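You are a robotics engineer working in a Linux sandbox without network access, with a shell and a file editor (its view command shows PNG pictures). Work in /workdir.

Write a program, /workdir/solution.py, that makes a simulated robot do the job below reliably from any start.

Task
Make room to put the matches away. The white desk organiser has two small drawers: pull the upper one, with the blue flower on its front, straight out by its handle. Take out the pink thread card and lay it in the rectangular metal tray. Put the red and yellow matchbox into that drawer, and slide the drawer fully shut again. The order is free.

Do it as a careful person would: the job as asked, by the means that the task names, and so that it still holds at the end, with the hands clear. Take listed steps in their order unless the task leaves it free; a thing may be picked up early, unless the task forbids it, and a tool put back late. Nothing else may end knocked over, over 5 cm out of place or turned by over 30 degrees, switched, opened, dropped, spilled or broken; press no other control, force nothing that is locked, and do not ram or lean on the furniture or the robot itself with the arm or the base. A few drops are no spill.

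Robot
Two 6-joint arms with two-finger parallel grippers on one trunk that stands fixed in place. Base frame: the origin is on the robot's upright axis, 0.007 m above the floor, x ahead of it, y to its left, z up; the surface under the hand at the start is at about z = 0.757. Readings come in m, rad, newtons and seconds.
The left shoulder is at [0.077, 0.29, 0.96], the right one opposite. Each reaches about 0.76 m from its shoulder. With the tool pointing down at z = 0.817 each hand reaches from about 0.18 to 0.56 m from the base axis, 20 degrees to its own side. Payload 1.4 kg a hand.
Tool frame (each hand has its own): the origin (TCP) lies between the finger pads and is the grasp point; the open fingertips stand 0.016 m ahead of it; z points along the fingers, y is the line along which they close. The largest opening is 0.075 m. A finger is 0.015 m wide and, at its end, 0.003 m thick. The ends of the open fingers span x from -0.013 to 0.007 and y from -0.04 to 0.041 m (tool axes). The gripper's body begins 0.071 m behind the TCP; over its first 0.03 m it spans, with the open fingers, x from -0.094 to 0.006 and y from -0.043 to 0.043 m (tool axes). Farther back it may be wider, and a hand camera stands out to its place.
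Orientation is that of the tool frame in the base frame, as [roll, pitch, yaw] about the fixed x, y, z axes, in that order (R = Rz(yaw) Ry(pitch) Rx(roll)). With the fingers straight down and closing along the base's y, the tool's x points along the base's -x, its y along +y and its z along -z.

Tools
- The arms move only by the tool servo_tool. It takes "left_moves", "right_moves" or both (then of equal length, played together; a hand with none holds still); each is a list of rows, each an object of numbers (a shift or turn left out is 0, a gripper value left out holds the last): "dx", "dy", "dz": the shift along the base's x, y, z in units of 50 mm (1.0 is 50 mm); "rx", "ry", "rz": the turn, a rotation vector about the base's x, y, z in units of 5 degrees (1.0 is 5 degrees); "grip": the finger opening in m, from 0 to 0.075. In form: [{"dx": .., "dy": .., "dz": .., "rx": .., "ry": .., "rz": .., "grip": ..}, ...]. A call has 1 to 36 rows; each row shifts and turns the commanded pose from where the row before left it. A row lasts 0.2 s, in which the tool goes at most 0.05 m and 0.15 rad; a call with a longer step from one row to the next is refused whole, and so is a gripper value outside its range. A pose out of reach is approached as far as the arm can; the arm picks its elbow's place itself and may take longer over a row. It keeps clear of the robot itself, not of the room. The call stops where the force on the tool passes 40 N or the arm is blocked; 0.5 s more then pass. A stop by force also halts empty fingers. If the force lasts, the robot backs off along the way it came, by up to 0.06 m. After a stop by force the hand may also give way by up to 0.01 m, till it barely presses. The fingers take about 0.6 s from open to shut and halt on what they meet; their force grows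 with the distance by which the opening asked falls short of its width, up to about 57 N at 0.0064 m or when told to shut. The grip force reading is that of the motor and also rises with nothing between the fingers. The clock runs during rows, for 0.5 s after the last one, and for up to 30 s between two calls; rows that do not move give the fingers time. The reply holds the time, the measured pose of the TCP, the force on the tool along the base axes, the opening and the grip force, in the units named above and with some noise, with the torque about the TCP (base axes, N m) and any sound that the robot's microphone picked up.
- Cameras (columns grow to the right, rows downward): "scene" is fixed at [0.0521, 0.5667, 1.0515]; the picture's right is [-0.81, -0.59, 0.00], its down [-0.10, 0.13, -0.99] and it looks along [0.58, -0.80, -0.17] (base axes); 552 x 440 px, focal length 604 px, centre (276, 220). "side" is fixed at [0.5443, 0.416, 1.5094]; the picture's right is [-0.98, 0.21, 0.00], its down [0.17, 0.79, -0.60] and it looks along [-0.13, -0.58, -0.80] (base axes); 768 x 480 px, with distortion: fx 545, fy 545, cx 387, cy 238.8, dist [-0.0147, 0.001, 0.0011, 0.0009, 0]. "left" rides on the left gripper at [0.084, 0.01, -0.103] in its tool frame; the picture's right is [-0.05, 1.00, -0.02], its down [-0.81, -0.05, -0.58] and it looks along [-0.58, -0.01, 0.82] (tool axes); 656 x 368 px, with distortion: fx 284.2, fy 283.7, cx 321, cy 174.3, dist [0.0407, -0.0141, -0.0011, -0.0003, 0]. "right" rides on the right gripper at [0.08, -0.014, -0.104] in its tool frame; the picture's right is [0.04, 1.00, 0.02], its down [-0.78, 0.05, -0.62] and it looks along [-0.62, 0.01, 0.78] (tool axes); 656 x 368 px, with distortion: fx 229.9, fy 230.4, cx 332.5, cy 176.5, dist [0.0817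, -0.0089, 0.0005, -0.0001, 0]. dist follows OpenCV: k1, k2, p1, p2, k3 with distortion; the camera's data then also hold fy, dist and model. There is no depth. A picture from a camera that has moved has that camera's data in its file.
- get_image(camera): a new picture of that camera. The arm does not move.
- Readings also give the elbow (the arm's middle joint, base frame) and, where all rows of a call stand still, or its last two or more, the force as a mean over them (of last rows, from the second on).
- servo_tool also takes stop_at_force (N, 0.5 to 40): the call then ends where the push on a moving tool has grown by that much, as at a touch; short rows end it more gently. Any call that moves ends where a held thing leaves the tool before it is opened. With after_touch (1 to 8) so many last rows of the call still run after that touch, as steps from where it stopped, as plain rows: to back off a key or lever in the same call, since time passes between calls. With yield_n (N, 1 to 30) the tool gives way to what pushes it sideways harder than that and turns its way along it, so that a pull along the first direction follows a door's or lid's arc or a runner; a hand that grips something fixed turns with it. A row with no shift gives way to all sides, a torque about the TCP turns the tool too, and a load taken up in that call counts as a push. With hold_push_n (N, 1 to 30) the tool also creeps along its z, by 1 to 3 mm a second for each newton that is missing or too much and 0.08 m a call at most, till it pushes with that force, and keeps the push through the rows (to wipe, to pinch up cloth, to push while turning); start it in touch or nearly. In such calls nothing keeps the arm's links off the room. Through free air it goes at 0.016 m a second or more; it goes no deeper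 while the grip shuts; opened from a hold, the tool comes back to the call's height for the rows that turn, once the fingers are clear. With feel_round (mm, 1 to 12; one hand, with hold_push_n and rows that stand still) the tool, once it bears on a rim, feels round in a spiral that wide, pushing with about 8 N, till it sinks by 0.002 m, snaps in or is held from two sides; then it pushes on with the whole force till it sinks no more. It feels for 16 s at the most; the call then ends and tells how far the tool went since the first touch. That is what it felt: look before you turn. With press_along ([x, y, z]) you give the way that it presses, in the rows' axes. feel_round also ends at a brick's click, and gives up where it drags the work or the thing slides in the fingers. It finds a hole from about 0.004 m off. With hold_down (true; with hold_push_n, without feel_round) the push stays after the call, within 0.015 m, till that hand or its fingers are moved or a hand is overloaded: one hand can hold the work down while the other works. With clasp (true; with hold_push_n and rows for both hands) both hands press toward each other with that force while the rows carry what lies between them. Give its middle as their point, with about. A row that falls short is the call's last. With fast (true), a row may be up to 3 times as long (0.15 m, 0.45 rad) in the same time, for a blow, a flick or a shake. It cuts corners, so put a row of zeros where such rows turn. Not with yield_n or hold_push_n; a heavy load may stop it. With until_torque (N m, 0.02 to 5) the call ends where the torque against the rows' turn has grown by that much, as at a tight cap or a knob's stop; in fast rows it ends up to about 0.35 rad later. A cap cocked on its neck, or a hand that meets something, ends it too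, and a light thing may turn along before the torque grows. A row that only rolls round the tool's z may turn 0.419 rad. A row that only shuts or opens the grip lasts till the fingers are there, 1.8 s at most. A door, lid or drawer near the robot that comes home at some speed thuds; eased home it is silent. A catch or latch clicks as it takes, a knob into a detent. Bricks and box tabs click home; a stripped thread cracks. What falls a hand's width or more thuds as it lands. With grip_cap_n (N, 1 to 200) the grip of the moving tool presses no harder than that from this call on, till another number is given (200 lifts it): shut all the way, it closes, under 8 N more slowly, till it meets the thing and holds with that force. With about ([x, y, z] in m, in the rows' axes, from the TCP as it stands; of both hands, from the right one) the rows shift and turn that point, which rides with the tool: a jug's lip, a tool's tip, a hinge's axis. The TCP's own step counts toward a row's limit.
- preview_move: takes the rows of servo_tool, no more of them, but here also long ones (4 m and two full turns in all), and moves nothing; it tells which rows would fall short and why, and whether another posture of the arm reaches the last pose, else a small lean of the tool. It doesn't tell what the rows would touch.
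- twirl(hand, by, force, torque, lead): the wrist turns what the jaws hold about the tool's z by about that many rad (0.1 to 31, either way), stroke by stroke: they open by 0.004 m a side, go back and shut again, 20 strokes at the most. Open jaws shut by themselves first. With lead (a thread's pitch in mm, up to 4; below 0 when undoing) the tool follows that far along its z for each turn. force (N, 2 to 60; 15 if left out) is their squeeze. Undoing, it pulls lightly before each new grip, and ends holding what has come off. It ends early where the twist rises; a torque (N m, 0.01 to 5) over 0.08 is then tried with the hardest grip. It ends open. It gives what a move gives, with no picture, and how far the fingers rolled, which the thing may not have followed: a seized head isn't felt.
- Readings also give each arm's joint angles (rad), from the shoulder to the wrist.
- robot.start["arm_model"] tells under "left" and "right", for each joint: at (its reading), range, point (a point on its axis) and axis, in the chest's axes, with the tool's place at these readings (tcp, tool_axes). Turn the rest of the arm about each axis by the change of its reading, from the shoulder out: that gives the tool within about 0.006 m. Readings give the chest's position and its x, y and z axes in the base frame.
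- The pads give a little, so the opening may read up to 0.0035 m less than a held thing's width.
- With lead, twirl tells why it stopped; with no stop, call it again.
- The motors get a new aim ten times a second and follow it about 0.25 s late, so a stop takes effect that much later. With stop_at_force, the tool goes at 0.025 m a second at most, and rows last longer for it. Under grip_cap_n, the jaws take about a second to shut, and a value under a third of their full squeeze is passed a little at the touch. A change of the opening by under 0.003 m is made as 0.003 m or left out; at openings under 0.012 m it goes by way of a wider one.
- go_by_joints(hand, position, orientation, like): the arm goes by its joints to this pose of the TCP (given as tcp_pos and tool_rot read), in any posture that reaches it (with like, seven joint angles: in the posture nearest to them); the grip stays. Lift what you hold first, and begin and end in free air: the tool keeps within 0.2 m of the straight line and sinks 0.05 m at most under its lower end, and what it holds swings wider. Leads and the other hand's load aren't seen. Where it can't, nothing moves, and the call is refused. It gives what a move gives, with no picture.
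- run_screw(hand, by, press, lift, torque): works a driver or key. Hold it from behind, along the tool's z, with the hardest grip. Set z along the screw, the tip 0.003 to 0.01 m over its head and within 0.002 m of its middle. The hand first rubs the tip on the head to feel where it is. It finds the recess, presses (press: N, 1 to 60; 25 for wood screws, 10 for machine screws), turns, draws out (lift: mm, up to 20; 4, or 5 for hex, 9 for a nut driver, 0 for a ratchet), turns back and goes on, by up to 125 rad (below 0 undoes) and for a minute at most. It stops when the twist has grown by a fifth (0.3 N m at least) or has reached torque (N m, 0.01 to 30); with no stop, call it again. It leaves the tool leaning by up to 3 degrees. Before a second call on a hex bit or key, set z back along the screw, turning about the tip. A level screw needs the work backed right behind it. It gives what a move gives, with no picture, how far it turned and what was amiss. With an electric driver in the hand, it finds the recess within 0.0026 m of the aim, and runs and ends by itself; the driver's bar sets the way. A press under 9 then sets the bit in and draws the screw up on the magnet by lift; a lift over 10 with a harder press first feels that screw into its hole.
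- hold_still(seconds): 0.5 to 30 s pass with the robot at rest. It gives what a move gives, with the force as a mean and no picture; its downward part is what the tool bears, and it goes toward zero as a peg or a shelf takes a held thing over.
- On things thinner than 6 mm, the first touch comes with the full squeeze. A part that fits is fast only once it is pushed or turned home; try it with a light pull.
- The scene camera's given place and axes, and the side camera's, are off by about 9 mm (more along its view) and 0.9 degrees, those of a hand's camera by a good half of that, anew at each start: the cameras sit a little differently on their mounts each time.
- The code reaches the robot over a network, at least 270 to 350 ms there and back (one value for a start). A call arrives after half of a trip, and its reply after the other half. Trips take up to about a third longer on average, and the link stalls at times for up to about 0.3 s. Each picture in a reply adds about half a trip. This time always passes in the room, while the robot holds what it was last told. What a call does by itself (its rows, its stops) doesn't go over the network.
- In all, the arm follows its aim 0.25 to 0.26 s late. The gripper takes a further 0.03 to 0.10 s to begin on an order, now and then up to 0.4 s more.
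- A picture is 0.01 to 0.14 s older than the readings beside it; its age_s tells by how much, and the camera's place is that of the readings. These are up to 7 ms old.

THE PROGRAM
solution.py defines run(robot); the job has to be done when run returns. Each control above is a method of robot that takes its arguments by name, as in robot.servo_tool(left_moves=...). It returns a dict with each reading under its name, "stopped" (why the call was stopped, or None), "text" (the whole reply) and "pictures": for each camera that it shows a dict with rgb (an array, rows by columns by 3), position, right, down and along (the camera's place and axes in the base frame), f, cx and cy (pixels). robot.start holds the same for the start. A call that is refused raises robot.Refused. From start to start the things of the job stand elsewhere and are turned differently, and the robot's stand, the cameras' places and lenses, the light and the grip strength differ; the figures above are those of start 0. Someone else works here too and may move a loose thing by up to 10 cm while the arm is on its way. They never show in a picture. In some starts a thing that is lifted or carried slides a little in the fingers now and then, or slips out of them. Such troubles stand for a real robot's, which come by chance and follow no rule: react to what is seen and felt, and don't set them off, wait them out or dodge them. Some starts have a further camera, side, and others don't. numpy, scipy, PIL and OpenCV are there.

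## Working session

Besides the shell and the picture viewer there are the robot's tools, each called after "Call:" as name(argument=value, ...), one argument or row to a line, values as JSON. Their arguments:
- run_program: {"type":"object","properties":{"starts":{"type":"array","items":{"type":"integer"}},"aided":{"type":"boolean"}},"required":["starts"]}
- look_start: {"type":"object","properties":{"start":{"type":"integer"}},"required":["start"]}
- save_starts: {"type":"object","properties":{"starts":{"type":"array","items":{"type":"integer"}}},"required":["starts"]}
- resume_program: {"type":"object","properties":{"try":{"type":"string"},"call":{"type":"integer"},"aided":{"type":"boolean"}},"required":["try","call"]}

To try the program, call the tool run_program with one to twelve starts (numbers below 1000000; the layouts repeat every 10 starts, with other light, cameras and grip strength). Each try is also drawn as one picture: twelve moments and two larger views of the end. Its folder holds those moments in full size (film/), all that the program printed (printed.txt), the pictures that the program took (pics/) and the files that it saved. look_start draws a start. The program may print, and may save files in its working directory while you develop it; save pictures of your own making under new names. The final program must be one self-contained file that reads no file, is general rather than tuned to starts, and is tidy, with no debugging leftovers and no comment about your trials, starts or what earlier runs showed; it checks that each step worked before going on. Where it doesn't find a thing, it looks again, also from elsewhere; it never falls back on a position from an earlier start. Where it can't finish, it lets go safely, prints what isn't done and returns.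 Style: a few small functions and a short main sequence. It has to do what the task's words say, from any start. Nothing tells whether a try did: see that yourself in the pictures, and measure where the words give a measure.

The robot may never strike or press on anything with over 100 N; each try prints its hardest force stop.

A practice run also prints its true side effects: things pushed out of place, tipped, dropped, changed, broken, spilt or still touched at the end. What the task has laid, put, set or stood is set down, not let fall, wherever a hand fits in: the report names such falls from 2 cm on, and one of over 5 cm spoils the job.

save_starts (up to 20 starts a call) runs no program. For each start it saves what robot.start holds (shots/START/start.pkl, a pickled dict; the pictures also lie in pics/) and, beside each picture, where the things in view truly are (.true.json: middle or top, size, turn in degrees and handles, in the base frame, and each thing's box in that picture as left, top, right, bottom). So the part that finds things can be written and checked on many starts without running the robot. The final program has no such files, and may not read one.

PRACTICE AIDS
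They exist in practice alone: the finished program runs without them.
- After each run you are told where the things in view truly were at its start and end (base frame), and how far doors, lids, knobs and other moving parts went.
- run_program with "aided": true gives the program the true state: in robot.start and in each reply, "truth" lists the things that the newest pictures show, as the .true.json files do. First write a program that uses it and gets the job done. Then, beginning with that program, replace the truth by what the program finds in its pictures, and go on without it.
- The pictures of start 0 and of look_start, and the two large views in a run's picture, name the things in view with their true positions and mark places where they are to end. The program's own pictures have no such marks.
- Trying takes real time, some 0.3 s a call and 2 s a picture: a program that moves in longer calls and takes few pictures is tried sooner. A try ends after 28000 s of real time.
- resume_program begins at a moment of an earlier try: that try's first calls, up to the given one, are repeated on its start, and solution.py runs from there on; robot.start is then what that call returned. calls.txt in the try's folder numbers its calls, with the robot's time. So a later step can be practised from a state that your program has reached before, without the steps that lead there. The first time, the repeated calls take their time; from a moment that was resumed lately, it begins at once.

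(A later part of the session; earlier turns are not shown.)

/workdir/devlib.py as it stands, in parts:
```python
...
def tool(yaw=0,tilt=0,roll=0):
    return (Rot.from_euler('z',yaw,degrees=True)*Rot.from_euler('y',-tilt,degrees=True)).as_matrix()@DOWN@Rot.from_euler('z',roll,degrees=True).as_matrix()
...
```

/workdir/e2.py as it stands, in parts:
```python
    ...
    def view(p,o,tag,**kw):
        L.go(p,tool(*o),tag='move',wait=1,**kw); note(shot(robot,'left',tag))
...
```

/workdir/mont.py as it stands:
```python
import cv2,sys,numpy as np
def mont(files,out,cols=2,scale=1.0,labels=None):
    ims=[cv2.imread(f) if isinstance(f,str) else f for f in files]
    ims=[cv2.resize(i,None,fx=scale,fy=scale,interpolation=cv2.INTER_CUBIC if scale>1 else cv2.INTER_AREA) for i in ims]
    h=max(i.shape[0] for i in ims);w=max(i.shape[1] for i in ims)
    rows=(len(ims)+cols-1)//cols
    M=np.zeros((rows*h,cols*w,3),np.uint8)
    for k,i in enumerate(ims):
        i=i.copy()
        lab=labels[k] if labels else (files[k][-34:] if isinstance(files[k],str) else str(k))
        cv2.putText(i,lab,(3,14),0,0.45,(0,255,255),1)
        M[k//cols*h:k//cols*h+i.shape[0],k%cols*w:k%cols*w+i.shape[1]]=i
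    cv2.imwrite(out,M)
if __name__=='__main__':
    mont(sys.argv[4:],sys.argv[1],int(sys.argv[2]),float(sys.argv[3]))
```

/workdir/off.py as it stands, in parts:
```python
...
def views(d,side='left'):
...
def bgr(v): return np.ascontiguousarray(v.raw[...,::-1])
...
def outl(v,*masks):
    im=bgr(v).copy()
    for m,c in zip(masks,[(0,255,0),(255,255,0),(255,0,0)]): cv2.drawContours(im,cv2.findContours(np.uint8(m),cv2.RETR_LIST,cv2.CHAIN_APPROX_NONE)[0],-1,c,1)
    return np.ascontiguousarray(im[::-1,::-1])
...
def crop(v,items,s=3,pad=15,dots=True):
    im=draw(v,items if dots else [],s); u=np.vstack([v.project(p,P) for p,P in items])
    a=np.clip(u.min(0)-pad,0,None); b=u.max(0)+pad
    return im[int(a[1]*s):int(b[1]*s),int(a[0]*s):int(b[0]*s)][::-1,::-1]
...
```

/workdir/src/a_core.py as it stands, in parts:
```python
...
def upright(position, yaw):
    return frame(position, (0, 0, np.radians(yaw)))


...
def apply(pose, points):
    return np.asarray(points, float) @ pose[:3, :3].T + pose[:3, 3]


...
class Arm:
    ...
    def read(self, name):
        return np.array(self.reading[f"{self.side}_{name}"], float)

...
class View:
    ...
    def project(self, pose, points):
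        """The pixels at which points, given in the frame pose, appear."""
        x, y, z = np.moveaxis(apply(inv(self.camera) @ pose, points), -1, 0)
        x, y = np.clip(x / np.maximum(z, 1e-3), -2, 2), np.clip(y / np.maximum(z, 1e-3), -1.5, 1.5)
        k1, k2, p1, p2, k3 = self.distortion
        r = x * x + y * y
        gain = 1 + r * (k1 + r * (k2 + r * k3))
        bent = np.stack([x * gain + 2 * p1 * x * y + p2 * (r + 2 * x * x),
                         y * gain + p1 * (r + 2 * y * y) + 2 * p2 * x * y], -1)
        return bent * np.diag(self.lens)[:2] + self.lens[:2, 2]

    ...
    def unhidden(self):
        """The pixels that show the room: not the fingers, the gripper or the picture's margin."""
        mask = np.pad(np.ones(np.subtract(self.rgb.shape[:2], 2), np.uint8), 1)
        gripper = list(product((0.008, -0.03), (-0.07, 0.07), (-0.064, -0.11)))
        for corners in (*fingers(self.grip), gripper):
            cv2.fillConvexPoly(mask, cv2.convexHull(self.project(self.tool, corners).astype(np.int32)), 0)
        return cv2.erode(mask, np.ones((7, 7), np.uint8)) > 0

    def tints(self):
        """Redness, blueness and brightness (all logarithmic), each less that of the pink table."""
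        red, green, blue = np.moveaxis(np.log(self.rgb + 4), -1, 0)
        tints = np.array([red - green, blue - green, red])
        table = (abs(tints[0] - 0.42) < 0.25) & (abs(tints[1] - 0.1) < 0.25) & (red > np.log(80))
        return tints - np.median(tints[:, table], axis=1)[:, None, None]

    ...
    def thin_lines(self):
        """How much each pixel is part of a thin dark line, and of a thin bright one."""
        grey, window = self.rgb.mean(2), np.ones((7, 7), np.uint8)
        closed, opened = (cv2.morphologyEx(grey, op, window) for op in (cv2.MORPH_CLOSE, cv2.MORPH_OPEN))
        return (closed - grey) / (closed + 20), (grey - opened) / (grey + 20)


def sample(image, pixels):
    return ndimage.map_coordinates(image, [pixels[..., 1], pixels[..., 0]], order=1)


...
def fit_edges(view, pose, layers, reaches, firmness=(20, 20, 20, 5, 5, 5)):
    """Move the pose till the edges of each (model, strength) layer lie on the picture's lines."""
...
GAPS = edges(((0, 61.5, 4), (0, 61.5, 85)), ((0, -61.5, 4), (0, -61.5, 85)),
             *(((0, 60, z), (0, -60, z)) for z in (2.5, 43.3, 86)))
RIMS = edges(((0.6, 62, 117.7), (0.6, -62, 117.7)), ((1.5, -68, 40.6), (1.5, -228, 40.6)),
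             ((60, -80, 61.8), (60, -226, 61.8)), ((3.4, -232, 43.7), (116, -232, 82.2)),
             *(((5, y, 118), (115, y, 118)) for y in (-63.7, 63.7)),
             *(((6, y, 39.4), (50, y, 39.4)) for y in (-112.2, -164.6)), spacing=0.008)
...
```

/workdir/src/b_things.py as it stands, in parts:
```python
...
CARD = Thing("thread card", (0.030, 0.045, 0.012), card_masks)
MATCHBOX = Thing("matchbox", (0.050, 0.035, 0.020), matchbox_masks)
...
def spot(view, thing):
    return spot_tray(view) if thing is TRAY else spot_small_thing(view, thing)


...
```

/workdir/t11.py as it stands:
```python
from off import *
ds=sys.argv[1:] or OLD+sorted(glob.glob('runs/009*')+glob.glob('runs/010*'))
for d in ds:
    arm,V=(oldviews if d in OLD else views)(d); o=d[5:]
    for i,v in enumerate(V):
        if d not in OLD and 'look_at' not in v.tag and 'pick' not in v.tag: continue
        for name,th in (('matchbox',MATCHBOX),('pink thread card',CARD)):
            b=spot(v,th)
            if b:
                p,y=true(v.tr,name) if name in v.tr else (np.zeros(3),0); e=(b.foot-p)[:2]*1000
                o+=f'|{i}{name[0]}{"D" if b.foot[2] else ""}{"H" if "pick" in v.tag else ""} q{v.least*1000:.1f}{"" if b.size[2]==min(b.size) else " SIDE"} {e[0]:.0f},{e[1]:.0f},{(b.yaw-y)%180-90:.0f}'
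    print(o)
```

```bash
cd /workdir && cat off.py; cd runs/019_start32/pics && python3 ../../../mont.py /workdir/v/a.png 2 1 008_left.png 015_left.png 035_left.png 040_left.png 048_left.png 053_left.png; grep -h CAL ../../01[89]*/say.txt | cut -c1-150 | awk 'NR%2==1'
```

```text
"offline helpers: rebuild Views from logs"
import pickle,glob,sys,types,time
import numpy as np, cv2
from mont import mont
np.set_printoptions(precision=4,suppress=True,linewidth=200)
for f in sorted(glob.glob('src/[a-y]*.py')): exec(open(f).read())
def views(d,side='left'):
    L=pickle.load(open(d+'/log.pkl','rb')); rb=types.SimpleNamespace(start=L[0][1]); arm=Arm(rb,side,Desk()); out=[]; tr={}; n=0
    for tag,r in L:
        for t in r.get('truth',[]):
            if 'centre' in t: tr.setdefault(t['name'],t)
    for k,(tag,r) in enumerate(L):
        if 'left_tcp_pos' in r: arm.reading=r
        if 'calib'+side in r: arm.offsets,arm.mount_error=r['calib'+side]
        elif 'calib' in r and side=='left': arm.offsets,arm.mount_error=r['calib']
        if 'origin'+side in r: arm.anchor=r['origin'+side]
        for t in r.get('truth',[]):
            if 'centre' in t: tr[t['name']]=t
        if side in r.get('pictures',{}):
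            v=View(arm,r['pictures'][side]); v.k=k; v.tag=tag; v.tr=dict(tr); v.raw=r['pictures'][side]['rgb']; v.org=r.get('org' if side=='left' else 'rorg'); v.origin=arm.origin; v.reading=arm.reading; out.append(v)
    return arm,out
def orgT(tr):
    d=tr['upper organiser drawer']; a=np.array(d['axis']); yaw=np.degrees(np.arcsin(-a[1]))
    return upright(np.array(d['handles'][0])-a*(0.006+d['now'])-[0,0,0.082],yaw)
def true(tr,name):
    O=orgT(tr); t=tr[name]; return apply(inv(O),t['centre']), t['yaw']-heading(O[:,0])
def mm(a,b): 
    e=between(a,b); return np.r_[e[:3]*1000,np.degrees(e[3:])].round(1)
def bgr(v): return np.ascontiguousarray(v.raw[...,::-1])
def up(v): return np.ascontiguousarray(bgr(v)[::-1,::-1])
def outl(v,*masks):
    im=bgr(v).copy()
    for m,c in zip(masks,[(0,255,0),(255,255,0),(255,0,0)]): cv2.drawContours(im,cv2.findContours(np.uint8(m),cv2.RETR_LIST,cv2.CHAIN_APPROX_NONE)[0],-1,c,1)
    return np.ascontiguousarray(im[::-1,::-1])
def draw(v,items,s=1,im=None,flip=False):
    im=cv2.resize(bgr(v),None,fx=s,fy=s,interpolation=cv2.INTER_CUBIC) if im is None else im
    for k,(pose,P) in enumerate(items):
        for u in v.project(pose,P):
            if np.all(abs(u)<3000): cv2.circle(im,tuple(((u+.5)*s).astype(int).tolist()),1,[(0,255,0),(255,255,0),(0,0,255),(255,0,0)][k%4],-1)
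    return im
def crop(v,items,s=3,pad=15,dots=True):
    im=draw(v,items if dots else [],s); u=np.vstack([v.project(p,P) for p,P in items])
    a=np.clip(u.min(0)-pad,0,None); b=u.max(0)+pad
    return im[int(a[1]*s):int(b[1]*s),int(a[0]*s):int(b[0]*s)][::-1,::-1]
def oldviews(d):
    "views of the runs made before the origin moved to the organiser"
    arm,V=views(d)
    if '004_' in d:
        idx=(5,8,9,10); tips=find_fingertips(V[1:6]); O=spot_organiser(V[idx[0]])[1]; S=[]
        for i in idx:
            V[i].place_camera(); f=spot_organiser(V[i],O)
            if f:
                m=f[2]; ok=abs(edge_errors(V[i],f[1],m))<1; S.append((V[i],[a[ok] for a in m])); O=calibrate(arm,S,tips,O)
        arm.anchor=arm.origin@O
    else: arm.anchor=V[-1].org
    for v in V: v.place_camera()
    return arm,V
OLD=[f'runs/004_start{s}' for s in (11,12,13,15,19,20)]+['runs/006_start11','runs/008_start12','runs/008_start19']
CAL O [0.5593 0.2649 0.7731] 4.3 dq [-0.  -0.3  0.6  2.9 -3.4  0.6] mount [ 0.7  1.3 -3.8  0.   0.1  0.3] [0.32, 0.44, 0.48, 0.44]
CAL O [0.577  0.1948 0.7536] 3.9 dq [-0.  -0.2  0.5 -2.1 -3.4 -1.3] mount [ 0.9  2.  -8.8  0.3 -0.1  0. ] [0.42, 0.41, 0.42, 0.33]
CAL O [0.6194 0.1699 0.7553] 0.5 dq [-0.  -0.3  0.3 -2.2  0.1  0.4] mount [ 1.6  4.8  0.7 -0.2 -0.   0. ] [0.42, 0.5, 0.56, 0.4]
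CAL O [0.5561 0.2308 0.7712] 3.6 dq [-0.  -0.2  0.4 -1.8  0.4  1.8] mount [-4.9  1.1  1.2  0.1 -0.5 -0.6] [0.35, 0.35, 0.48, 0.4]
CAL O [0.6137 0.2078 0.7685] 0.3 dq [ 0.  -0.2  0.2  1.2 -1.   1.6] mount [ 0.6 -0.6 -1.1  0.5  0.2  0.1] [0.32, 0.4, 0.44, 0.34]
CAL O [0.6069 0.1093 0.7576] -6.1 dq [-0.  -0.3  0.2  1.9  0.7 -3.8] mount [-1.2 -1.4  3.6  0.2 -0.1 -0.3] [0.32, 0.34, 0.49, 0.39]
CAL O [0.5828 0.1664 0.7667] -0.4 dq [-0.  -0.2  0.  -1.7  1.3  0. ] mount [  6.6  -3.5 -17.6   0.6   0.1  -0.2] [0.32, 0.44, 0.46, 0.34]
CAL O [0.5577 0.2663 0.758 ] 4.5 dq [-0.  -0.5  0.8  3.2 -3.2  1.2] mount [-5.9 -2.9 -5.8  0.4  0.3  0.7] [0.31, 0.39, 0.47, 0.48]
CAL O [0.5882 0.1519 0.7781] 4.4 dq [-0.  -0.8  0.8  3.1  1.9 -4.5] mount [ 2.4  5.2 -3.1 -0.1  0.5  0.3] [0.33, 0.49, 0.37, 0.36]
CAL O [0.5698 0.2219 0.7712] 3.8 dq [-0.  -0.4  0.3  2.4  0.8 -3. ] mount [  1.6  -3.2 -13.2  -0.    0.5   0.6] [0.35, 0.41, 0.46, 0.42]
CAL O [0.5965 0.1937 0.7541] -4.0 dq [ 0.  -0.3  0.3 -1.1 -0.4 -0.2] mount [ 3.5 -4.6 -8.9  0.4 -0.2 -0. ] [0.33, 0.43, 0.48, 0.36]
CAL O [0.577  0.195  0.7703] 3.8 dq [ 0.  -0.3  0.5 -2.  -3.4 -1.1] mount [ 4.7  6.3 -3.8  0.8  0.2  0. ] [0.36, 0.45, 0.42, 0.37]
CAL O [0.6183 0.1682 0.773 ] 0.4 dq [-0.  -0.2  0.3 -2.  -0.5  0.3] mount [ 0.1  5.2  4.3  0.4  0.4 -0.2] [0.4, 0.45, 0.53, 0.4]
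CAL O [0.554  0.2332 0.7681] 4.0 dq [ 0.  -0.5  0.6 -1.6  0.6  1.9] mount [ 1.1  3.4 -4.5  0.7 -0.3  0.1] [0.36, 0.43, 0.44, 0.37]
CAL O [0.6143 0.207  0.7747] 0.3 dq [ 0.  -0.3  0.2  1.  -1.2  1.5] mount [3.  2.6 0.6 0.  0.1 0.2] [0.33, 0.39, 0.47, 0.35]
CAL O [0.6063 0.1114 0.7724] -6.0 dq [-0.  -0.4  0.5  2.1  1.  -3.8] mount [-2.9 -0.6  1.7 -0.2  0.3  0.6] [0.39, 0.52, 0.38, 0.42]
CAL O [0.5827 0.1663 0.76  ] -0.3 dq [ 0.  -0.4  0.1 -1.4  1.3  0. ] mount [  2.9   4.1 -14.4   0.1  -0.2   0.6] [0.39, 0.45, 0.52, 0.41]
CAL O [0.5884 0.1503 0.7718] 4.3 dq [ 0.  -0.5  0.6  3.   1.6 -4.6] mount [  4.8  -1.4 -14.3  -0.1   0.1  -0.2] [0.33, 0.48, 0.38, 0.29]
```

View /workdir/v/a.png

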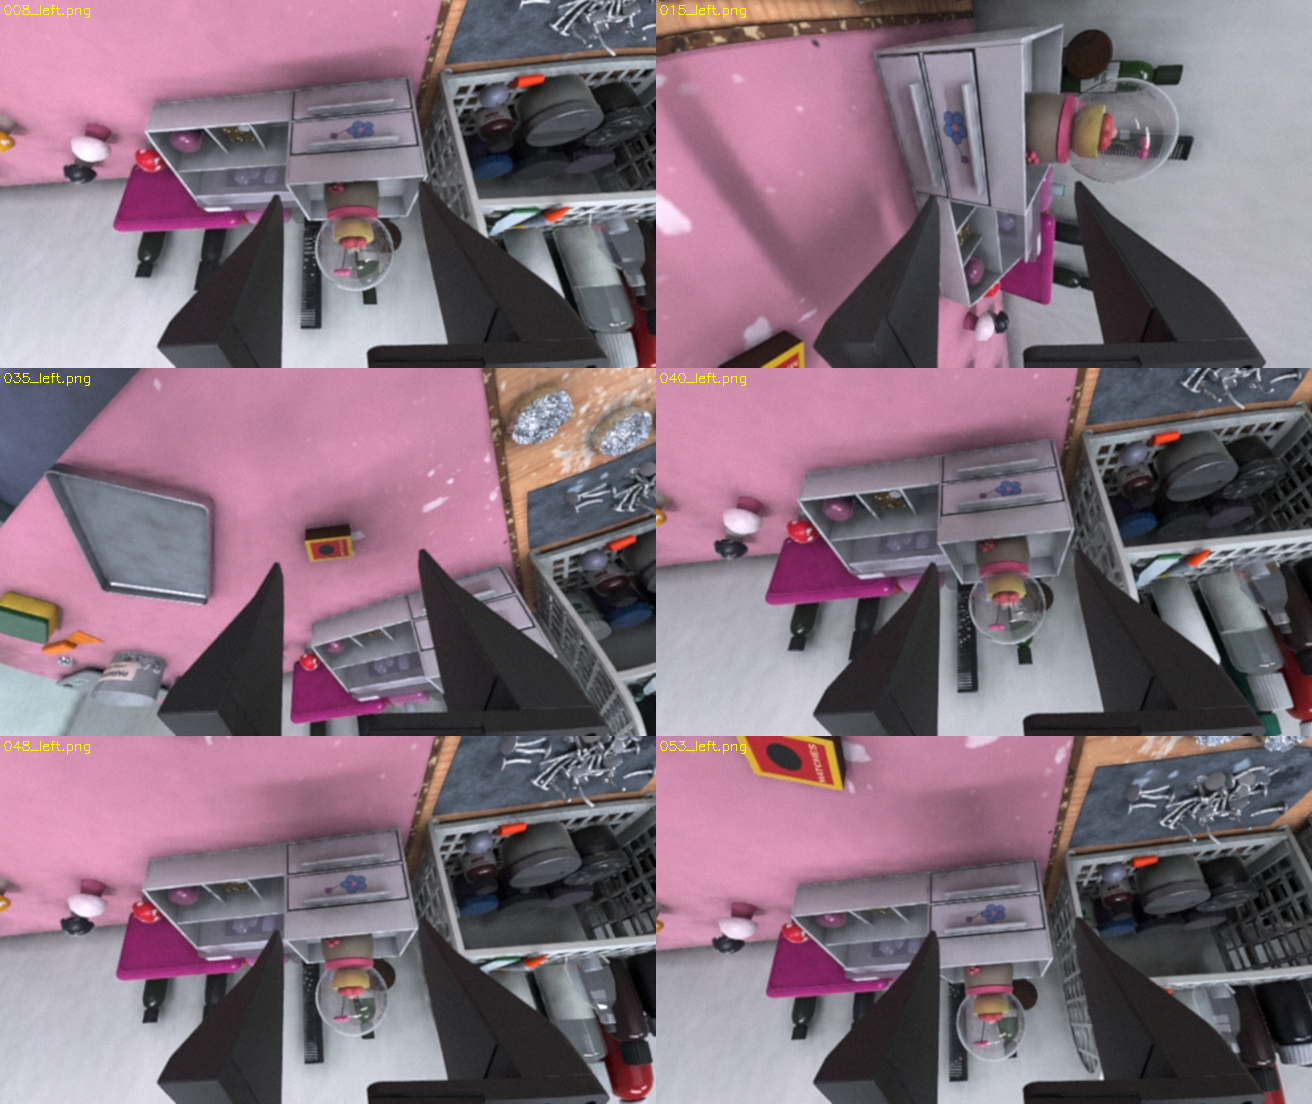

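```bash
cd /workdir && cat > t18.py <<'EOF'
from off import *
import off
from multiprocessing import Pool
def trk(view):
    bright = view.thin_lines()[1] / 0.05 * view.unhidden()
    blurred = cv2.GaussianBlur(np.minimum(bright, 3), (0, 0), 1.5)
    shifts = np.arange(-0.021, 0.022, 0.003)
    guess = max((upright((x, y, 0), yaw) for x, y, yaw in product(shifts, shifts, np.arange(-7.5, 8, 1.5))),
                key=lambda pose: sample(blurred, view.project(pose, RIMS[:, 0])).sum())
    share, pose, _ = fit_edges(view, guess, [(RIMS, bright)], (4, 3, 2, 2), (20, 20, 1000, 300, 300, 5))
    return share,pose
def one(d):
    arm,V=views(d); o=d[5:]
    for v in V:
        if 'inspect' in v.tag or ('look_at' in v.tag and abs(v.tool[0,3]+0.085)<0.015 and v.tool[2,3]>0.17):
            s,p=trk(v); o+=' %s%.2f'%('I' if 'inspect' in v.tag else 'D',s)
    return o
if __name__=='__main__':
    with Pool(4) as p:
        for o in p.map(one,sorted(glob.glob('runs/01[389]_*'))): print(o)
EOF
nproc; python3 t18.py
```

```text
2
013_start11 I0.92 I0.93 D0.89 D0.76 D0.90 I0.91 I0.90
013_start21 I0.88 I0.89 D0.92 D0.75 D0.89 I0.89 I0.93 I0.84
013_start22 I0.88 I0.83 D0.83 D0.80 D0.84 D0.83 D0.82 D0.78 D0.80 D0.83
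013_start23 I0.93 I0.94 D0.96 D0.71 D0.94 I0.89 I0.95
013_start24 I0.86 I0.88 D0.85 D0.67 D0.89 I0.89 I0.82
013_start25 I0.91 I0.88 D0.86 D0.79 D0.88 I0.83 I0.87 I0.86
018_start22 I0.81 I0.85 D0.79 I0.84 D0.83 D0.66 D0.81 I0.83 I0.83
018_start26 D0.90 I0.92 I0.95 D0.92 D0.93 I0.89 D0.93 D0.79 D0.92 I0.94 I0.93
018_start27 D0.88 I0.96 I0.95 D0.96 I0.96 D0.91 D0.68 D0.95 I0.94 I0.96
018_start28 I0.91 I0.91 D0.90 I0.87 D0.92 D0.75 D0.91 I0.88 I0.86
018_start29 D0.87 I0.87 I0.93 D0.91 I0.91 D0.93 D0.76 D0.91 I0.91 I0.92
018_start30 I0.95 I0.94 D0.95 I0.90 D0.89 D0.79 D0.97 I0.93 I0.95
019_start31 I0.76 I0.77 D0.73 I0.75 D0.77 D0.77 D0.80 I0.82 I0.75
019_start32 D0.38 I0.22 I0.06 I0.17
019_start33 I0.93 I0.92 D0.93 I0.89 D0.93 D0.69 D0.88 I0.87 I0.95
019_start34 I0.90 I0.94 D0.96 I0.91 D0.95 D0.84 D0.96 I0.93 I0.93
019_start35 I0.84 I0.89 D0.87 I0.87 D0.87 D0.70 D0.88 I0.87 I0.87
019_start36 I0.91 I0.90 D0.89 I0.92 D0.89 D0.77 D0.89 I0.88 I0.89
019_start37 I0.97 I0.96 D0.98 I0.93 D0.98 D0.64 D0.98 I0.97 I0.97
019_start38 I0.94 I0.94 D0.94 I0.91 D0.94 D0.63 D0.94 I0.95 I0.94
019_start39 D0.77 I0.74 I0.82 D0.78 I0.78 D0.77 D0.72 D0.83 I0.81 I0.76
019_start40 I0.93 I0.95 D0.96 I0.96 D0.94 D0.83 D0.97 I0.94 I0.94
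019_start41 I0.90 I0.86 D0.89 I0.89 D0.89 D0.78 D0.87 I0.87 I0.84
019_start43 I0.86 I0.92 D0.91 I0.92 D0.95 D0.72 D0.92 I0.93 I0.96
```

```bash
cd /workdir && cat > t19.py <<'EOF'
from off import *
ims=[]
for d,idx in (('runs/019_start32',0),('runs/019_start39',1),('runs/019_start37',1)):
    arm,V=views(d); v=[v for v in V if 'inspect' in v.tag][idx]
    it=[(np.eye(4),RIMS[:,0]),(np.eye(4),GAPS[:,0])]
    a=crop(v,it,2,12,dots=False)
    b=np.uint8(np.clip(v.thin_lines()[1]/0.05*80,0,255)); raw=v.raw; v.raw=np.dstack([b]*3)
    ims+=[a.copy(),crop(v,it[:1],2,12).copy()]
mont(ims,'v/a.png',2,1)
EOF
python3 t19.py
```

```text
(no output)
```

View /workdir/v/a.png

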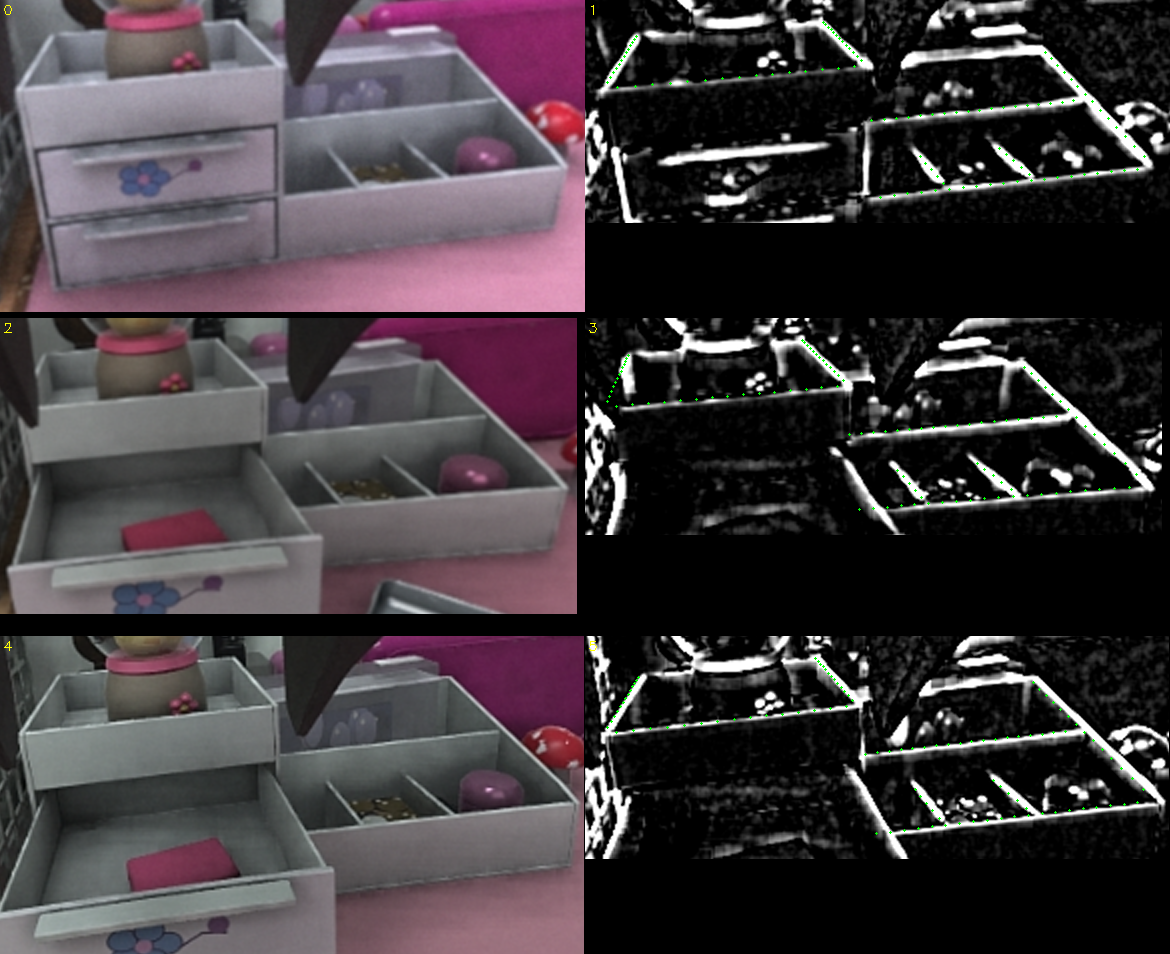

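```bash
cd /workdir && cat > t19.py <<'EOF'
from off import *
ims=[]
for d,idx in (('runs/019_start32',0),('runs/019_start39',1),('runs/019_start37',1),('runs/019_start31',1)):
    arm,V=views(d); v=[v for v in V if 'inspect' in v.tag][idx]
    ims+=[outl(v,v.unhidden())]
    print(v.lens.ravel(),v.distortion, v.mount[:3,3])
    print(v.project(v.tool,list(product((0.008, -0.03), (-0.07, 0.07), (-0.064, -0.11)))).round().tolist())
mont(ims,'v/a.png',2,1)
EOF
python3 t19.py
```

```text
[261.7   0.  323.3   0.  261.7 182.6   0.    0.    1. ] [ 0.0734 -0.0426 -0.0015  0.0009  0.    ] [ 0.0843  0.0085 -0.1015]
[[139.0, 346.0], [110.0, 437.0], [614.0, 325.0], [217.0, 99.0], [188.0, 392.0], [146.0, 515.0], [566.0, 384.0], [504.0, 359.0]]
[245.2   0.  329.9   0.  244.9 181.3   0.    0.    1. ] [ 0.0965 -0.0078  0.0003 -0.0007  0.    ] [ 0.0878  0.0123 -0.1053]
[[71.0, 343.0], [-240.0, 658.0], [548.0, 307.0], [866.0, 655.0], [136.0, 392.0], [-20.0, 640.0], [512.0, 367.0], [680.0, 639.0]]
[244.    0.  336.6   0.  243.1 194.9   0.    0.    1. ] [ 0.0697 -0.0219 -0.0008 -0.0012  0.    ] [ 0.0813  0.0029 -0.1019]
[[132.0, 316.0], [15.0, 508.0], [645.0, 281.0], [614.0, 403.0], [194.0, 362.0], [117.0, 560.0], [579.0, 345.0], [657.0, 491.0]]
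[258.6   0.  330.1   0.  257.6 178.8   0.    0.    1. ] [ 0.0833 -0.0364  0.0013 -0.0007  0.    ] [ 0.0851  0.0035 -0.1058]
[[154.0, 328.0], [71.0, 499.0], [551.0, 283.0], [646.0, 437.0], [198.0, 373.0], [146.0, 529.0], [526.0, 341.0], [602.0, 489.0]]
```

View /workdir/v/a.png

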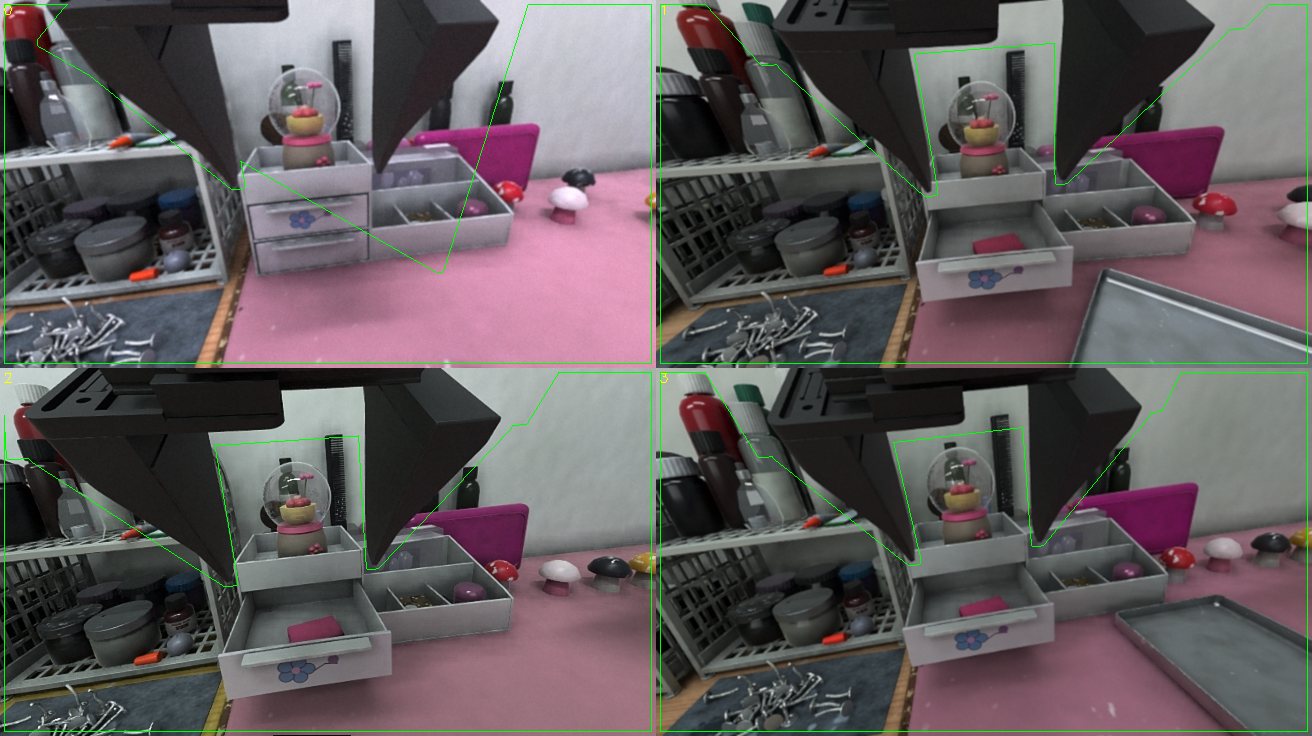

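```bash
cd /workdir && python3 - <<'EOF'
p='src/a_core.py'; s=open(p).read()
s=s.replace("        r = x * x + y * y\n","        r = np.minimum(x * x + y * y, 2.2)  # the lens model holds only within the picture\n")
open(p,'w').write(s)
EOF
python3 t18.py | grep "start3[12]"; python3 t11.py runs/018_* runs/019_* | cut -c1-420
```

```text
019_start31 I0.76 I0.77 D0.73 I0.75 D0.77 D0.77 D0.80 I0.82 I0.75
019_start32 D0.87 I0.88 I0.75 I0.79
018_start22|10m q1.9 2,-4,1|11m q1.8 3,-5,1|15pD q1.5 -4,1,4|16pDH q1.5 -6,-1,0|19p q1.6 3,-12,1|22m q1.9 2,-6,0|22p q1.5 -2,-15,1|23mH q1.1 0,-3,0|23pH q1.6 1,-18,5|24m q1.0 -1,-1,0|24p q1.4 0,-13,3|25m q1.8 2,-7,0|25p q1.8 1,-15,3|26mH q1.2 0,-5,0|26pH q0.6 3,-18,3|29mD q0.6 -3,0,0|29pD q2.4 221,293,57|32p q1.6 3,-11,1|33p q1.4 3,-10,1
018_start26|13m q1.0 -1,-7,1|14m q1.1 -1,-8,3|18pD q0.7 -1,0,0|19pD q0.9 -4,-0,-2|20pDH q0.9 -3,-0,0|23p q1.1 3,-10,0|26m q0.7 -1,-7,0|27mH q0.4 -2,-5,0|27pH q2.4 7,-21,6|30mD q0.4 -0,-0,0|33p q1.1 2,-9,-0|34p q0.9 2,-9,-0
018_start27|13m q1.0 -6,-2,0|14m q0.8 -5,-2,0|18pD q0.8 -4,1,-0|19pDH q0.8 -2,0,2|22p q0.8 2,-10,-0|25m q0.7 -4,-2,-0|25p q1.4 -1,-11,2|26mH q0.5 -1,-2,-0|29mD q0.2 -2,-0,1|32p q1.0 3,-11,1|33p q0.9 2,-11,1
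018_start28|7m q1.6 -1,-4,3|9m q1.2 -0,-3,3|10m q1.6 -0,-3,1|14pD q1.0 -3,1,-1|15pDH q1.0 -3,-0,-1|18p q1.2 2,-13,0|21m q1.5 -0,-5,2|21p q1.8 -1,-18,2|22mH q0.6 1,-2,0|25mD q0.4 -0,-0,-1|28p q1.1 3,-14,1|29p q1.2 4,-14,1
018_start29|7m q2.3 11,-503,89|13m q1.2 -1,-4,3|14m q1.1 -1,-4,1|17pD q1.1 -2,-3,-0|18pD q1.1 -3,0,-0|19pDH q1.0 -3,-1,-0|22p q1.3 4,-4,1|25m q0.9 -2,-4,1|26mH q0.8 0,1,1|29mD q0.3 -2,0,-1|32p q1.5 3,-6,-1|33p q1.2 3,-6,-1
018_start30|7m q1.6 -1,-2,-0|9m q1.5 1,-1,2|10m q0.6 -1,2,-0|11m q0.7 -1,2,-0|12mH q0.4 -2,3,-0|13m q1.0 3,1,-0|14m q1.1 3,0,-0|15mH q0.9 4,-0,-0|17m q0.8 1,-2,-0|21pD q1.2 -4,1,2|22pDH q1.4 -4,-1,0|25p q1.4 8,-11,1|28m q0.8 -1,-4,1|29mH q0.8 -2,-3,1|29pH q2.0 6,-19,3|32mD q0.7 -0,1,1|35p q1.1 15,-10,1|36p q1.2 9,-8,-1
019_start31|7m q1.0 -5,-4,1|9m q0.9 -3,-2,1|10m q0.7 -3,-0,1|11m q0.8 -3,-0,1|12mH q0.8 1,1,1|14m q1.0 -3,-3,-1|18pD q1.4 -3,1,-1|19pDH q1.3 -3,0,1|22p q1.1 4,-4,0|24p q0.7 -0,-3,0|25m q0.8 -4,-3,-2|26mH q0.8 -1,-2,0|27p q0.6 1,-4,0|29mD q0.6 -0,-1,-1|29p q0.8 0,-5,0|32p q1.1 6,-4,0|33p q1.0 6,-4,0
019_start32|7m q1.7 -0,-6,5|9m q1.9 1,-5,3|12m q0.4 -1,-1,1|13m q0.8 -2,-1,1
019_start33|7m q0.5 -3,2,1|10m q0.4 -1,2,1|11m q0.9 -2,0,-1|15pD q1.2 -4,0,1|16pDH q0.9 -4,-1,-1|19p q1.3 7,-11,0|22m q0.8 -5,1,0|23mH q0.7 -3,-2,0|23pH q2.3 7,-14,0|26mD q0.7 -2,-0,0|29p q1.4 3,-10,-0|30p q1.4 6,-9,-0
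019_start34|7m q0.6 -4,-3,-2|9m q0.6 -2,-1,0|10m q0.4 -3,-1,0|11m q0.3 -3,-1,0|12mH q0.6 -4,-3,0|14m q0.5 1,-5,0|18pD q1.1 -4,1,-3|19pDH q1.0 -5,-1,-1|22p q1.0 6,-9,0|25m q0.5 0,-6,-1|26mH q0.4 2,-4,-1|29mD q0.4 -1,-0,0|32p q1.1 6,-10,-0|33p q1.0 6,-10,2
019_start35|7m q0.5 -3,-3,1|9m q0.5 -2,-2,1|10m q0.4 -5,-2,1|14pD q1.5 -3,0,1|15pDH q0.9 -3,-1,1|18p q1.3 4,-10,-0|21m q0.5 -3,-2,1|21p q2.0 3,-14,4|22mH q0.3 -2,-4,1|25mD q0.2 -1,0,1|28p q1.3 2,-7,-2|29p q1.1 2,-7,-2
019_start36|7m q0.5 -1,-6,1|9m q0.5 -1,-4,1|10m q0.4 -1,-6,1|14pD q1.3 -2,0,2|15pDH q1.1 -3,-0,0|18p q1.2 3,-10,0|21m q0.6 -4,-5,-2|22mH q0.3 -1,-6,0|25mD q0.7 -2,0,0|28p q1.2 3,-10,0|29p q1.0 3,-10,0
019_start37|7m q0.6 -3,-4,0|9m q0.6 -2,-3,0|10m q0.8 -1,-4,0|14pD q0.9 -4,1,0|15pDH q0.7 -2,-0,0|18p q1.0 2,-10,1|21m q0.8 0,-4,1|21p q1.6 1,-15,3|22mH q0.4 1,-3,-1|22pH q1.3 2,-19,3|25mD q0.3 -2,-0,1|28p q1.1 3,-11,2|29p q1.0 3,-10,-0
019_start38|7m q0.9 -1,-3,1|9m q0.9 -0,-1,1|10m q1.3 -1,-1,1|14pD q1.0 -2,1,3|15pDH q0.7 -2,0,1|18p q1.1 5,-12,1|21m q1.1 0,-3,2|21p q1.6 2,-16,3|22mH q0.6 2,-1,-0|25mD q0.4 -2,-0,2|28p q1.2 3,-11,2|29p q1.0 3,-11,0
019_start39|13m q0.6 -4,-2,1|14m q0.7 -5,-3,1|17pD q1.3 -5,-3,-0|18pD q1.3 -4,2,2|19pDH q1.2 -5,0,-0|22p q1.3 3,-4,1|25m q0.5 -5,-1,1|26mH q0.7 0,3,1|29mD q0.2 -3,1,1|32p q1.5 3,-7,-1|33p q1.3 3,-7,1
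019_start40|7m q2.2 -1,-1,2|9m q1.6 1,1,-0|10m q1.1 -2,2,4|11m q0.8 -2,3,-0|12mH q0.4 -2,2,-0|13m q0.7 -2,3,-0|14m q1.3 4,0,-0|15mH q0.7 4,0,-0|17m q1.0 1,-1,-0|21pD q2.1 -5,-1,-2|22pDH q1.5 -6,-1,-0|25p q2.1 6,-10,2|28m q1.2 -2,-2,-0|29mH q0.9 -3,-2,-0|32mD q0.4 -2,-0,1|35p q2.1 4,-7,-1|36p q1.8 4,-8,1
019_start41|7m q0.6 -5,-4,1|9m q0.8 -4,-2,1|10m q0.7 -0,-2,-1|11m q0.6 -1,-2,-1|12mH q0.6 1,0,1|14m q0.6 -0,-6,0|18pD q1.2 -3,0,0|19pDH q1.0 -3,-1,0|22p q1.0 6,-6,1|25m q0.8 -1,-6,-1|26mH q0.5 -0,-4,-1|29mD q0.4 -0,-0,0|32p q1.2 6,-7,0|33p q1.0 7,-5,0
019_start43|7m q0.4 -3,1,1|10m q0.6 -1,2,1|11m q0.8 -2,0,-1|15pD q1.4 -5,0,-1|16pDH q1.2 -5,-1,1|19p q1.5 7,-12,0|22m q0.8 -5,1,-2|23mH q0.5 -1,-1,0|23pH q2.3 8,-12,-2|26mD q0.6 -1,-1,-1|29p q1.5 4,-24,-1|30p q1.3 7,-15,-1
```

```bash
cd /workdir && cat > t20.py <<'EOF'
from off import *
ims=[];labs=[]
for a in sys.argv[1:]:
    d,i,t=a.split(':'); arm,V=views(glob.glob('runs/0[12][0-9]_start'+d)[-1] if '_' not in d else 'runs/'+d); v=V[int(i)]; th=CARD if t=='p' else MATCHBOX
    b=spot(v,th)
    C=apply(upright(b.foot,b.yaw),np.array(list(product((-.5,.5),(-.5,.5),(0,1))))*b.size); u=v.project(np.eye(4),C)
    s=4; im=cv2.resize(bgr(v),None,fx=s,fy=s,interpolation=cv2.INTER_CUBIC)
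    for m,c in zip(th.masks(*v.tints()).values(),[(0,255,0),(255,255,0)]):
        cv2.drawContours(im,cv2.findContours(cv2.resize(np.uint8(m),None,fx=s,fy=s,interpolation=cv2.INTER_NEAREST),cv2.RETR_LIST,cv2.CHAIN_APPROX_NONE)[0],-1,c,1)
    for p in u: cv2.circle(im,tuple(((p+.5)*s).astype(int).tolist()),2,(255,255,255),-1)
    c=(u.mean(0)*s).astype(int); im=cv2.copyMakeBorder(im,200,200,200,200,0)[c[1]+70:c[1]+330,c[0]+40:c[0]+360][::-1,::-1].copy()
    ims.append(im); labs.append(a+' q%.1f'%(v.least*1000))
mont(ims,'v/a.png',4,1,labs)
EOF
python3 t20.py 40:21:p 40:25:p 40:7:m 018_start22:10:m 018_start22:29:p 29:7:m 32:9:m 33:23:p 28:7:m 018_start22:15:p 35:14:p 39:32:p
```

```text
(no output)
```

View /workdir/v/a.png

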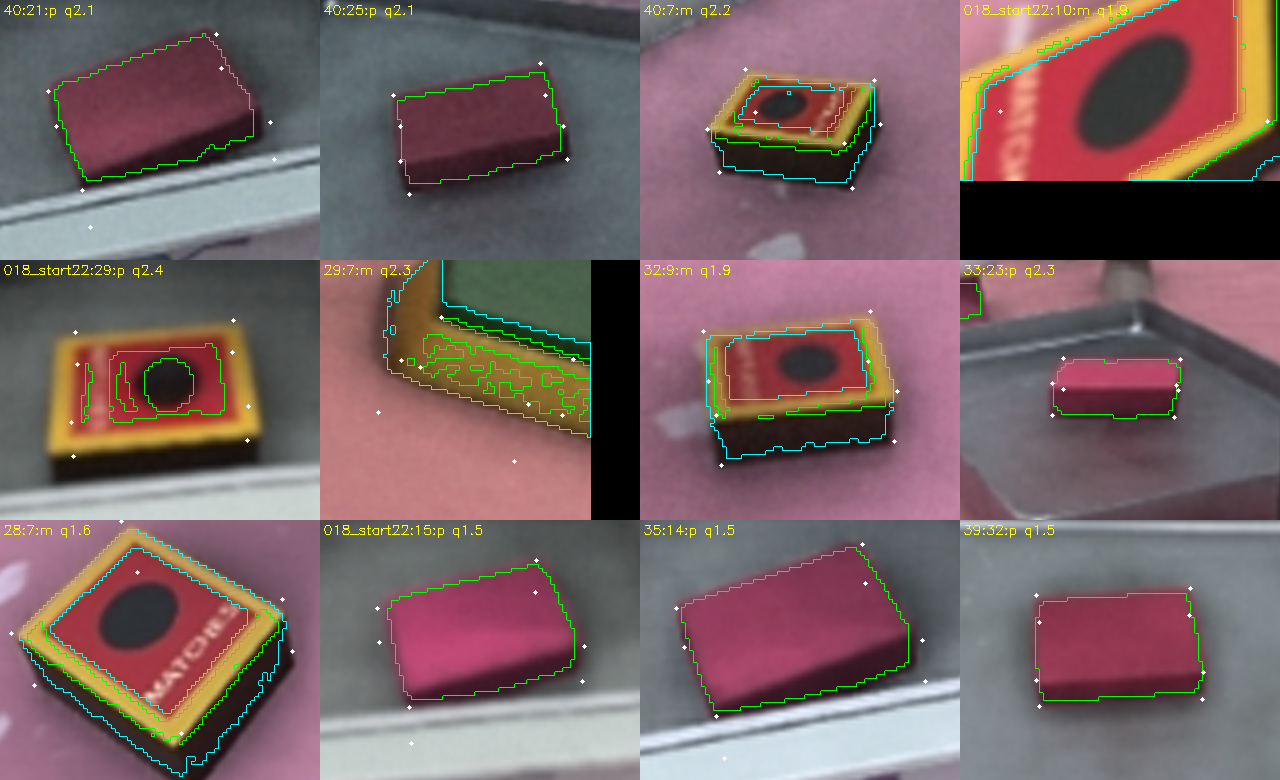

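```bash
cd /workdir && cat > t21.py <<'EOF'
from off import *
def col(v,b,P):
    u=v.project(upright(b.foot,b.yaw),np.array(P)*b.size); return np.array([np.median(sample(t,u)) for t in v.tints()])
f=lambda a:'%5.2f %5.2f %5.2f'%tuple(a)
print('run  table(raw) | card drawer | card tray | tray | yellow | red | brown')
for d in sorted(glob.glob('runs/01[389]_*')):
    arm,V=views(d); R={}
    for v in V:
        if 'look_at' not in v.tag: continue
        b=spot(v,CARD)
        if b and v.least<0.0022:
            R.setdefault('cd' if b.foot[2] else 'ct',col(v,b,list(product((-.3,0,.3),(-.3,0,.3),(1,)))))
            if not b.foot[2]: R.setdefault('t',col(v,b,list(product((-1.2,1.2),(-.9,.9),(0.3,)))))
        b=spot(v,MATCHBOX)
        if b and v.least<0.0015 and 'y' not in R:
            R['y']=col(v,b,list(product((-.3,0,.3),(-.43,.43),(1,)))); R['r']=col(v,b,list(product((-.25,.25),(-.25,.25),(1,))))
            e=apply(inv(upright(b.foot,b.yaw)),v.camera[:3,3]); k=int(abs(e[1])>abs(e[0])); P=np.array([[0,0,.5]]*3); P[:,k]=.5*np.sign(e[k]); P[:,1-k]=(-.2,0,.2); R['b']=col(v,b,P)
            r,g,bl=np.moveaxis(np.log(v.rgb+4),-1,0); R['T']=(np.array([r-g,bl-g,r])-v.tints())[:,0,0]
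    print(d[-2:],' | '.join(f(R[k]) if k in R else ' '*17 for k in ('T','cd','ct','t','y','r','b')))
EOF
python3 t21.py
```

```text
run  table(raw) | card drawer | card tray | tray | yellow | red | brown
11  0.25  0.05  5.09 |  0.42  0.08 -0.12 |  0.42  0.09 -0.08 | -0.39 -0.07 -0.38 |  0.07 -1.09 -0.18 |  0.44 -0.50 -0.13 | -0.04 -0.35 -1.31
21  0.39  0.17  5.04 |  0.55  0.23 -0.05 |  0.55  0.24 -0.06 | -0.43 -0.04 -0.34 |  0.09 -1.17 -0.08 |  0.41 -0.42  0.02 | -0.02 -0.32 -1.18
22                   |  0.48  0.29 -0.50 |                   |                   |                   |                   |                  
23  0.27  0.24  5.15 |  0.43  0.17 -0.18 |  0.41  0.16 -0.37 | -0.37 -0.09 -0.44 |  0.02 -1.16  0.05 |  0.91 -0.34 -0.06 |  0.10 -0.24 -1.51
24  0.44  0.15  5.21 |  0.48  0.19  0.09 |  0.49  0.21 -0.15 | -0.42 -0.08 -0.25 |  0.08 -0.95 -0.45 |  0.28 -0.49 -0.26 |  0.02 -0.32 -1.73
25  0.31  0.14  4.99 |  0.43  0.16 -0.21 |  0.44  0.16 -0.34 | -0.41 -0.11 -0.52 |  0.12 -0.76  0.12 |  0.59 -0.14  0.07 |  0.00  0.00  0.00
22  0.38  0.12  5.30 |  0.54  0.33 -0.15 |  0.54  0.33 -0.29 | -0.45 -0.12 -0.37 |  0.08 -0.69 -0.05 |  0.48 -0.12  0.03 | -0.00 -0.16 -1.34
26  0.42  0.12  5.16 |  0.47  0.22 -0.40 |  0.50  0.22 -0.14 | -0.47 -0.09 -0.34 | -0.01 -0.80 -0.07 |  0.43 -0.12 -0.10 |  0.07 -0.26 -1.55
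27  0.40 -0.02  5.06 |  0.45  0.15 -0.05 |  0.46  0.15 -0.26 | -0.47 -0.07 -0.53 | -0.01 -0.78 -0.42 |  0.38 -0.28 -0.25 |  0.01 -0.30 -1.71
28  0.34  0.20  5.05 |  0.42  0.21 -0.26 |  0.42  0.21 -0.35 | -0.42 -0.10 -0.41 | -0.05 -0.71  0.07 |  0.63 -0.05 -0.09 |  0.08 -0.19 -1.45
29  0.41  0.04  5.26 |  0.51  0.32  0.03 |  0.50  0.30 -0.15 | -0.46 -0.06 -0.30 | -0.08 -0.73 -0.04 |  0.46 -0.18 -0.11 | -0.01 -0.29 -1.30
30  0.38 -0.00  5.23 |  0.42  0.04 -0.09 |  0.42  0.04 -0.28 | -0.42 -0.08 -0.37 |  0.03 -0.58  0.03 |  0.51 -0.27 -0.06 |  0.00 -0.27 -1.34
31  0.36  0.15  5.01 |  0.59  0.35 -0.06 |  0.60  0.35  0.04 | -0.43 -0.14 -0.31 |  0.15 -1.13 -0.04 |  0.59 -0.19 -0.01 |  0.03 -0.32 -1.21
32  0.38  0.19  5.31 |                   |                   |                   | -0.06 -0.99  0.07 |  0.54 -0.14  0.02 |  0.03 -0.23 -1.32
33  0.42  0.10  5.20 |  0.52  0.26 -0.14 |  0.50  0.26 -0.42 | -0.44 -0.03 -0.45 | -0.03 -1.36  0.04 |  1.05 -0.31 -0.07 |  0.05 -0.20 -1.54
34  0.34 -0.01  5.26 |  0.43  0.29 -0.32 |  0.44  0.29 -0.23 | -0.44 -0.07 -0.32 |  0.08 -0.94 -0.27 |  0.32 -0.35 -0.20 |  0.06 -0.29 -1.72
35  0.37  0.15  5.19 |  0.46  0.22 -0.17 |  0.47  0.24 -0.30 | -0.46 -0.09 -0.36 | -0.09 -1.59  0.20 |  0.61 -0.44  0.10 | -0.02 -0.21 -1.43
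36  0.46  0.12  5.25 |  0.39  0.12 -0.19 |  0.42  0.14 -0.21 | -0.45 -0.08 -0.37 | -0.11 -1.26  0.18 |  0.87 -0.37  0.06 |  0.00  0.00  0.00
37  0.30  0.09  5.00 |  0.45  0.26 -0.19 |  0.45  0.26 -0.22 | -0.39 -0.08 -0.37 |  0.04 -0.81  0.22 |  0.36 -0.22  0.21 | -0.01 -0.20 -1.25
38  0.38  0.08  5.10 |  0.43  0.21 -0.23 |  0.44  0.21 -0.39 | -0.41 -0.07 -0.44 | -0.08 -0.77 -0.00 |  0.49 -0.19 -0.14 |  0.05 -0.27 -1.55
39  0.38  0.12  5.07 |  0.54  0.22  0.14 |  0.54  0.21  0.01 | -0.45 -0.09 -0.15 | -0.01 -1.00  0.13 |  0.76 -0.19  0.04 |  0.05 -0.27 -1.21
40  0.28  0.15  5.19 |  0.33  0.06 -0.25 |  0.33  0.07 -0.42 | -0.41 -0.11 -0.43 |  0.06 -0.86 -0.30 |  0.29 -0.34 -0.08 | -0.01 -0.28 -1.34
41  0.44 -0.07  5.10 |  0.53  0.20  0.05 |  0.53  0.21 -0.02 | -0.42 -0.08 -0.33 |  0.12 -1.19 -0.15 |  0.51 -0.35 -0.09 |  0.01 -0.36 -1.37
43  0.37  0.06  5.12 |  0.41  0.23 -0.07 |  0.41  0.24 -0.21 | -0.40 -0.07 -0.36 |  0.05 -1.20  0.09 |  1.01 -0.19  0.02 |  0.12 -0.20 -1.45
```

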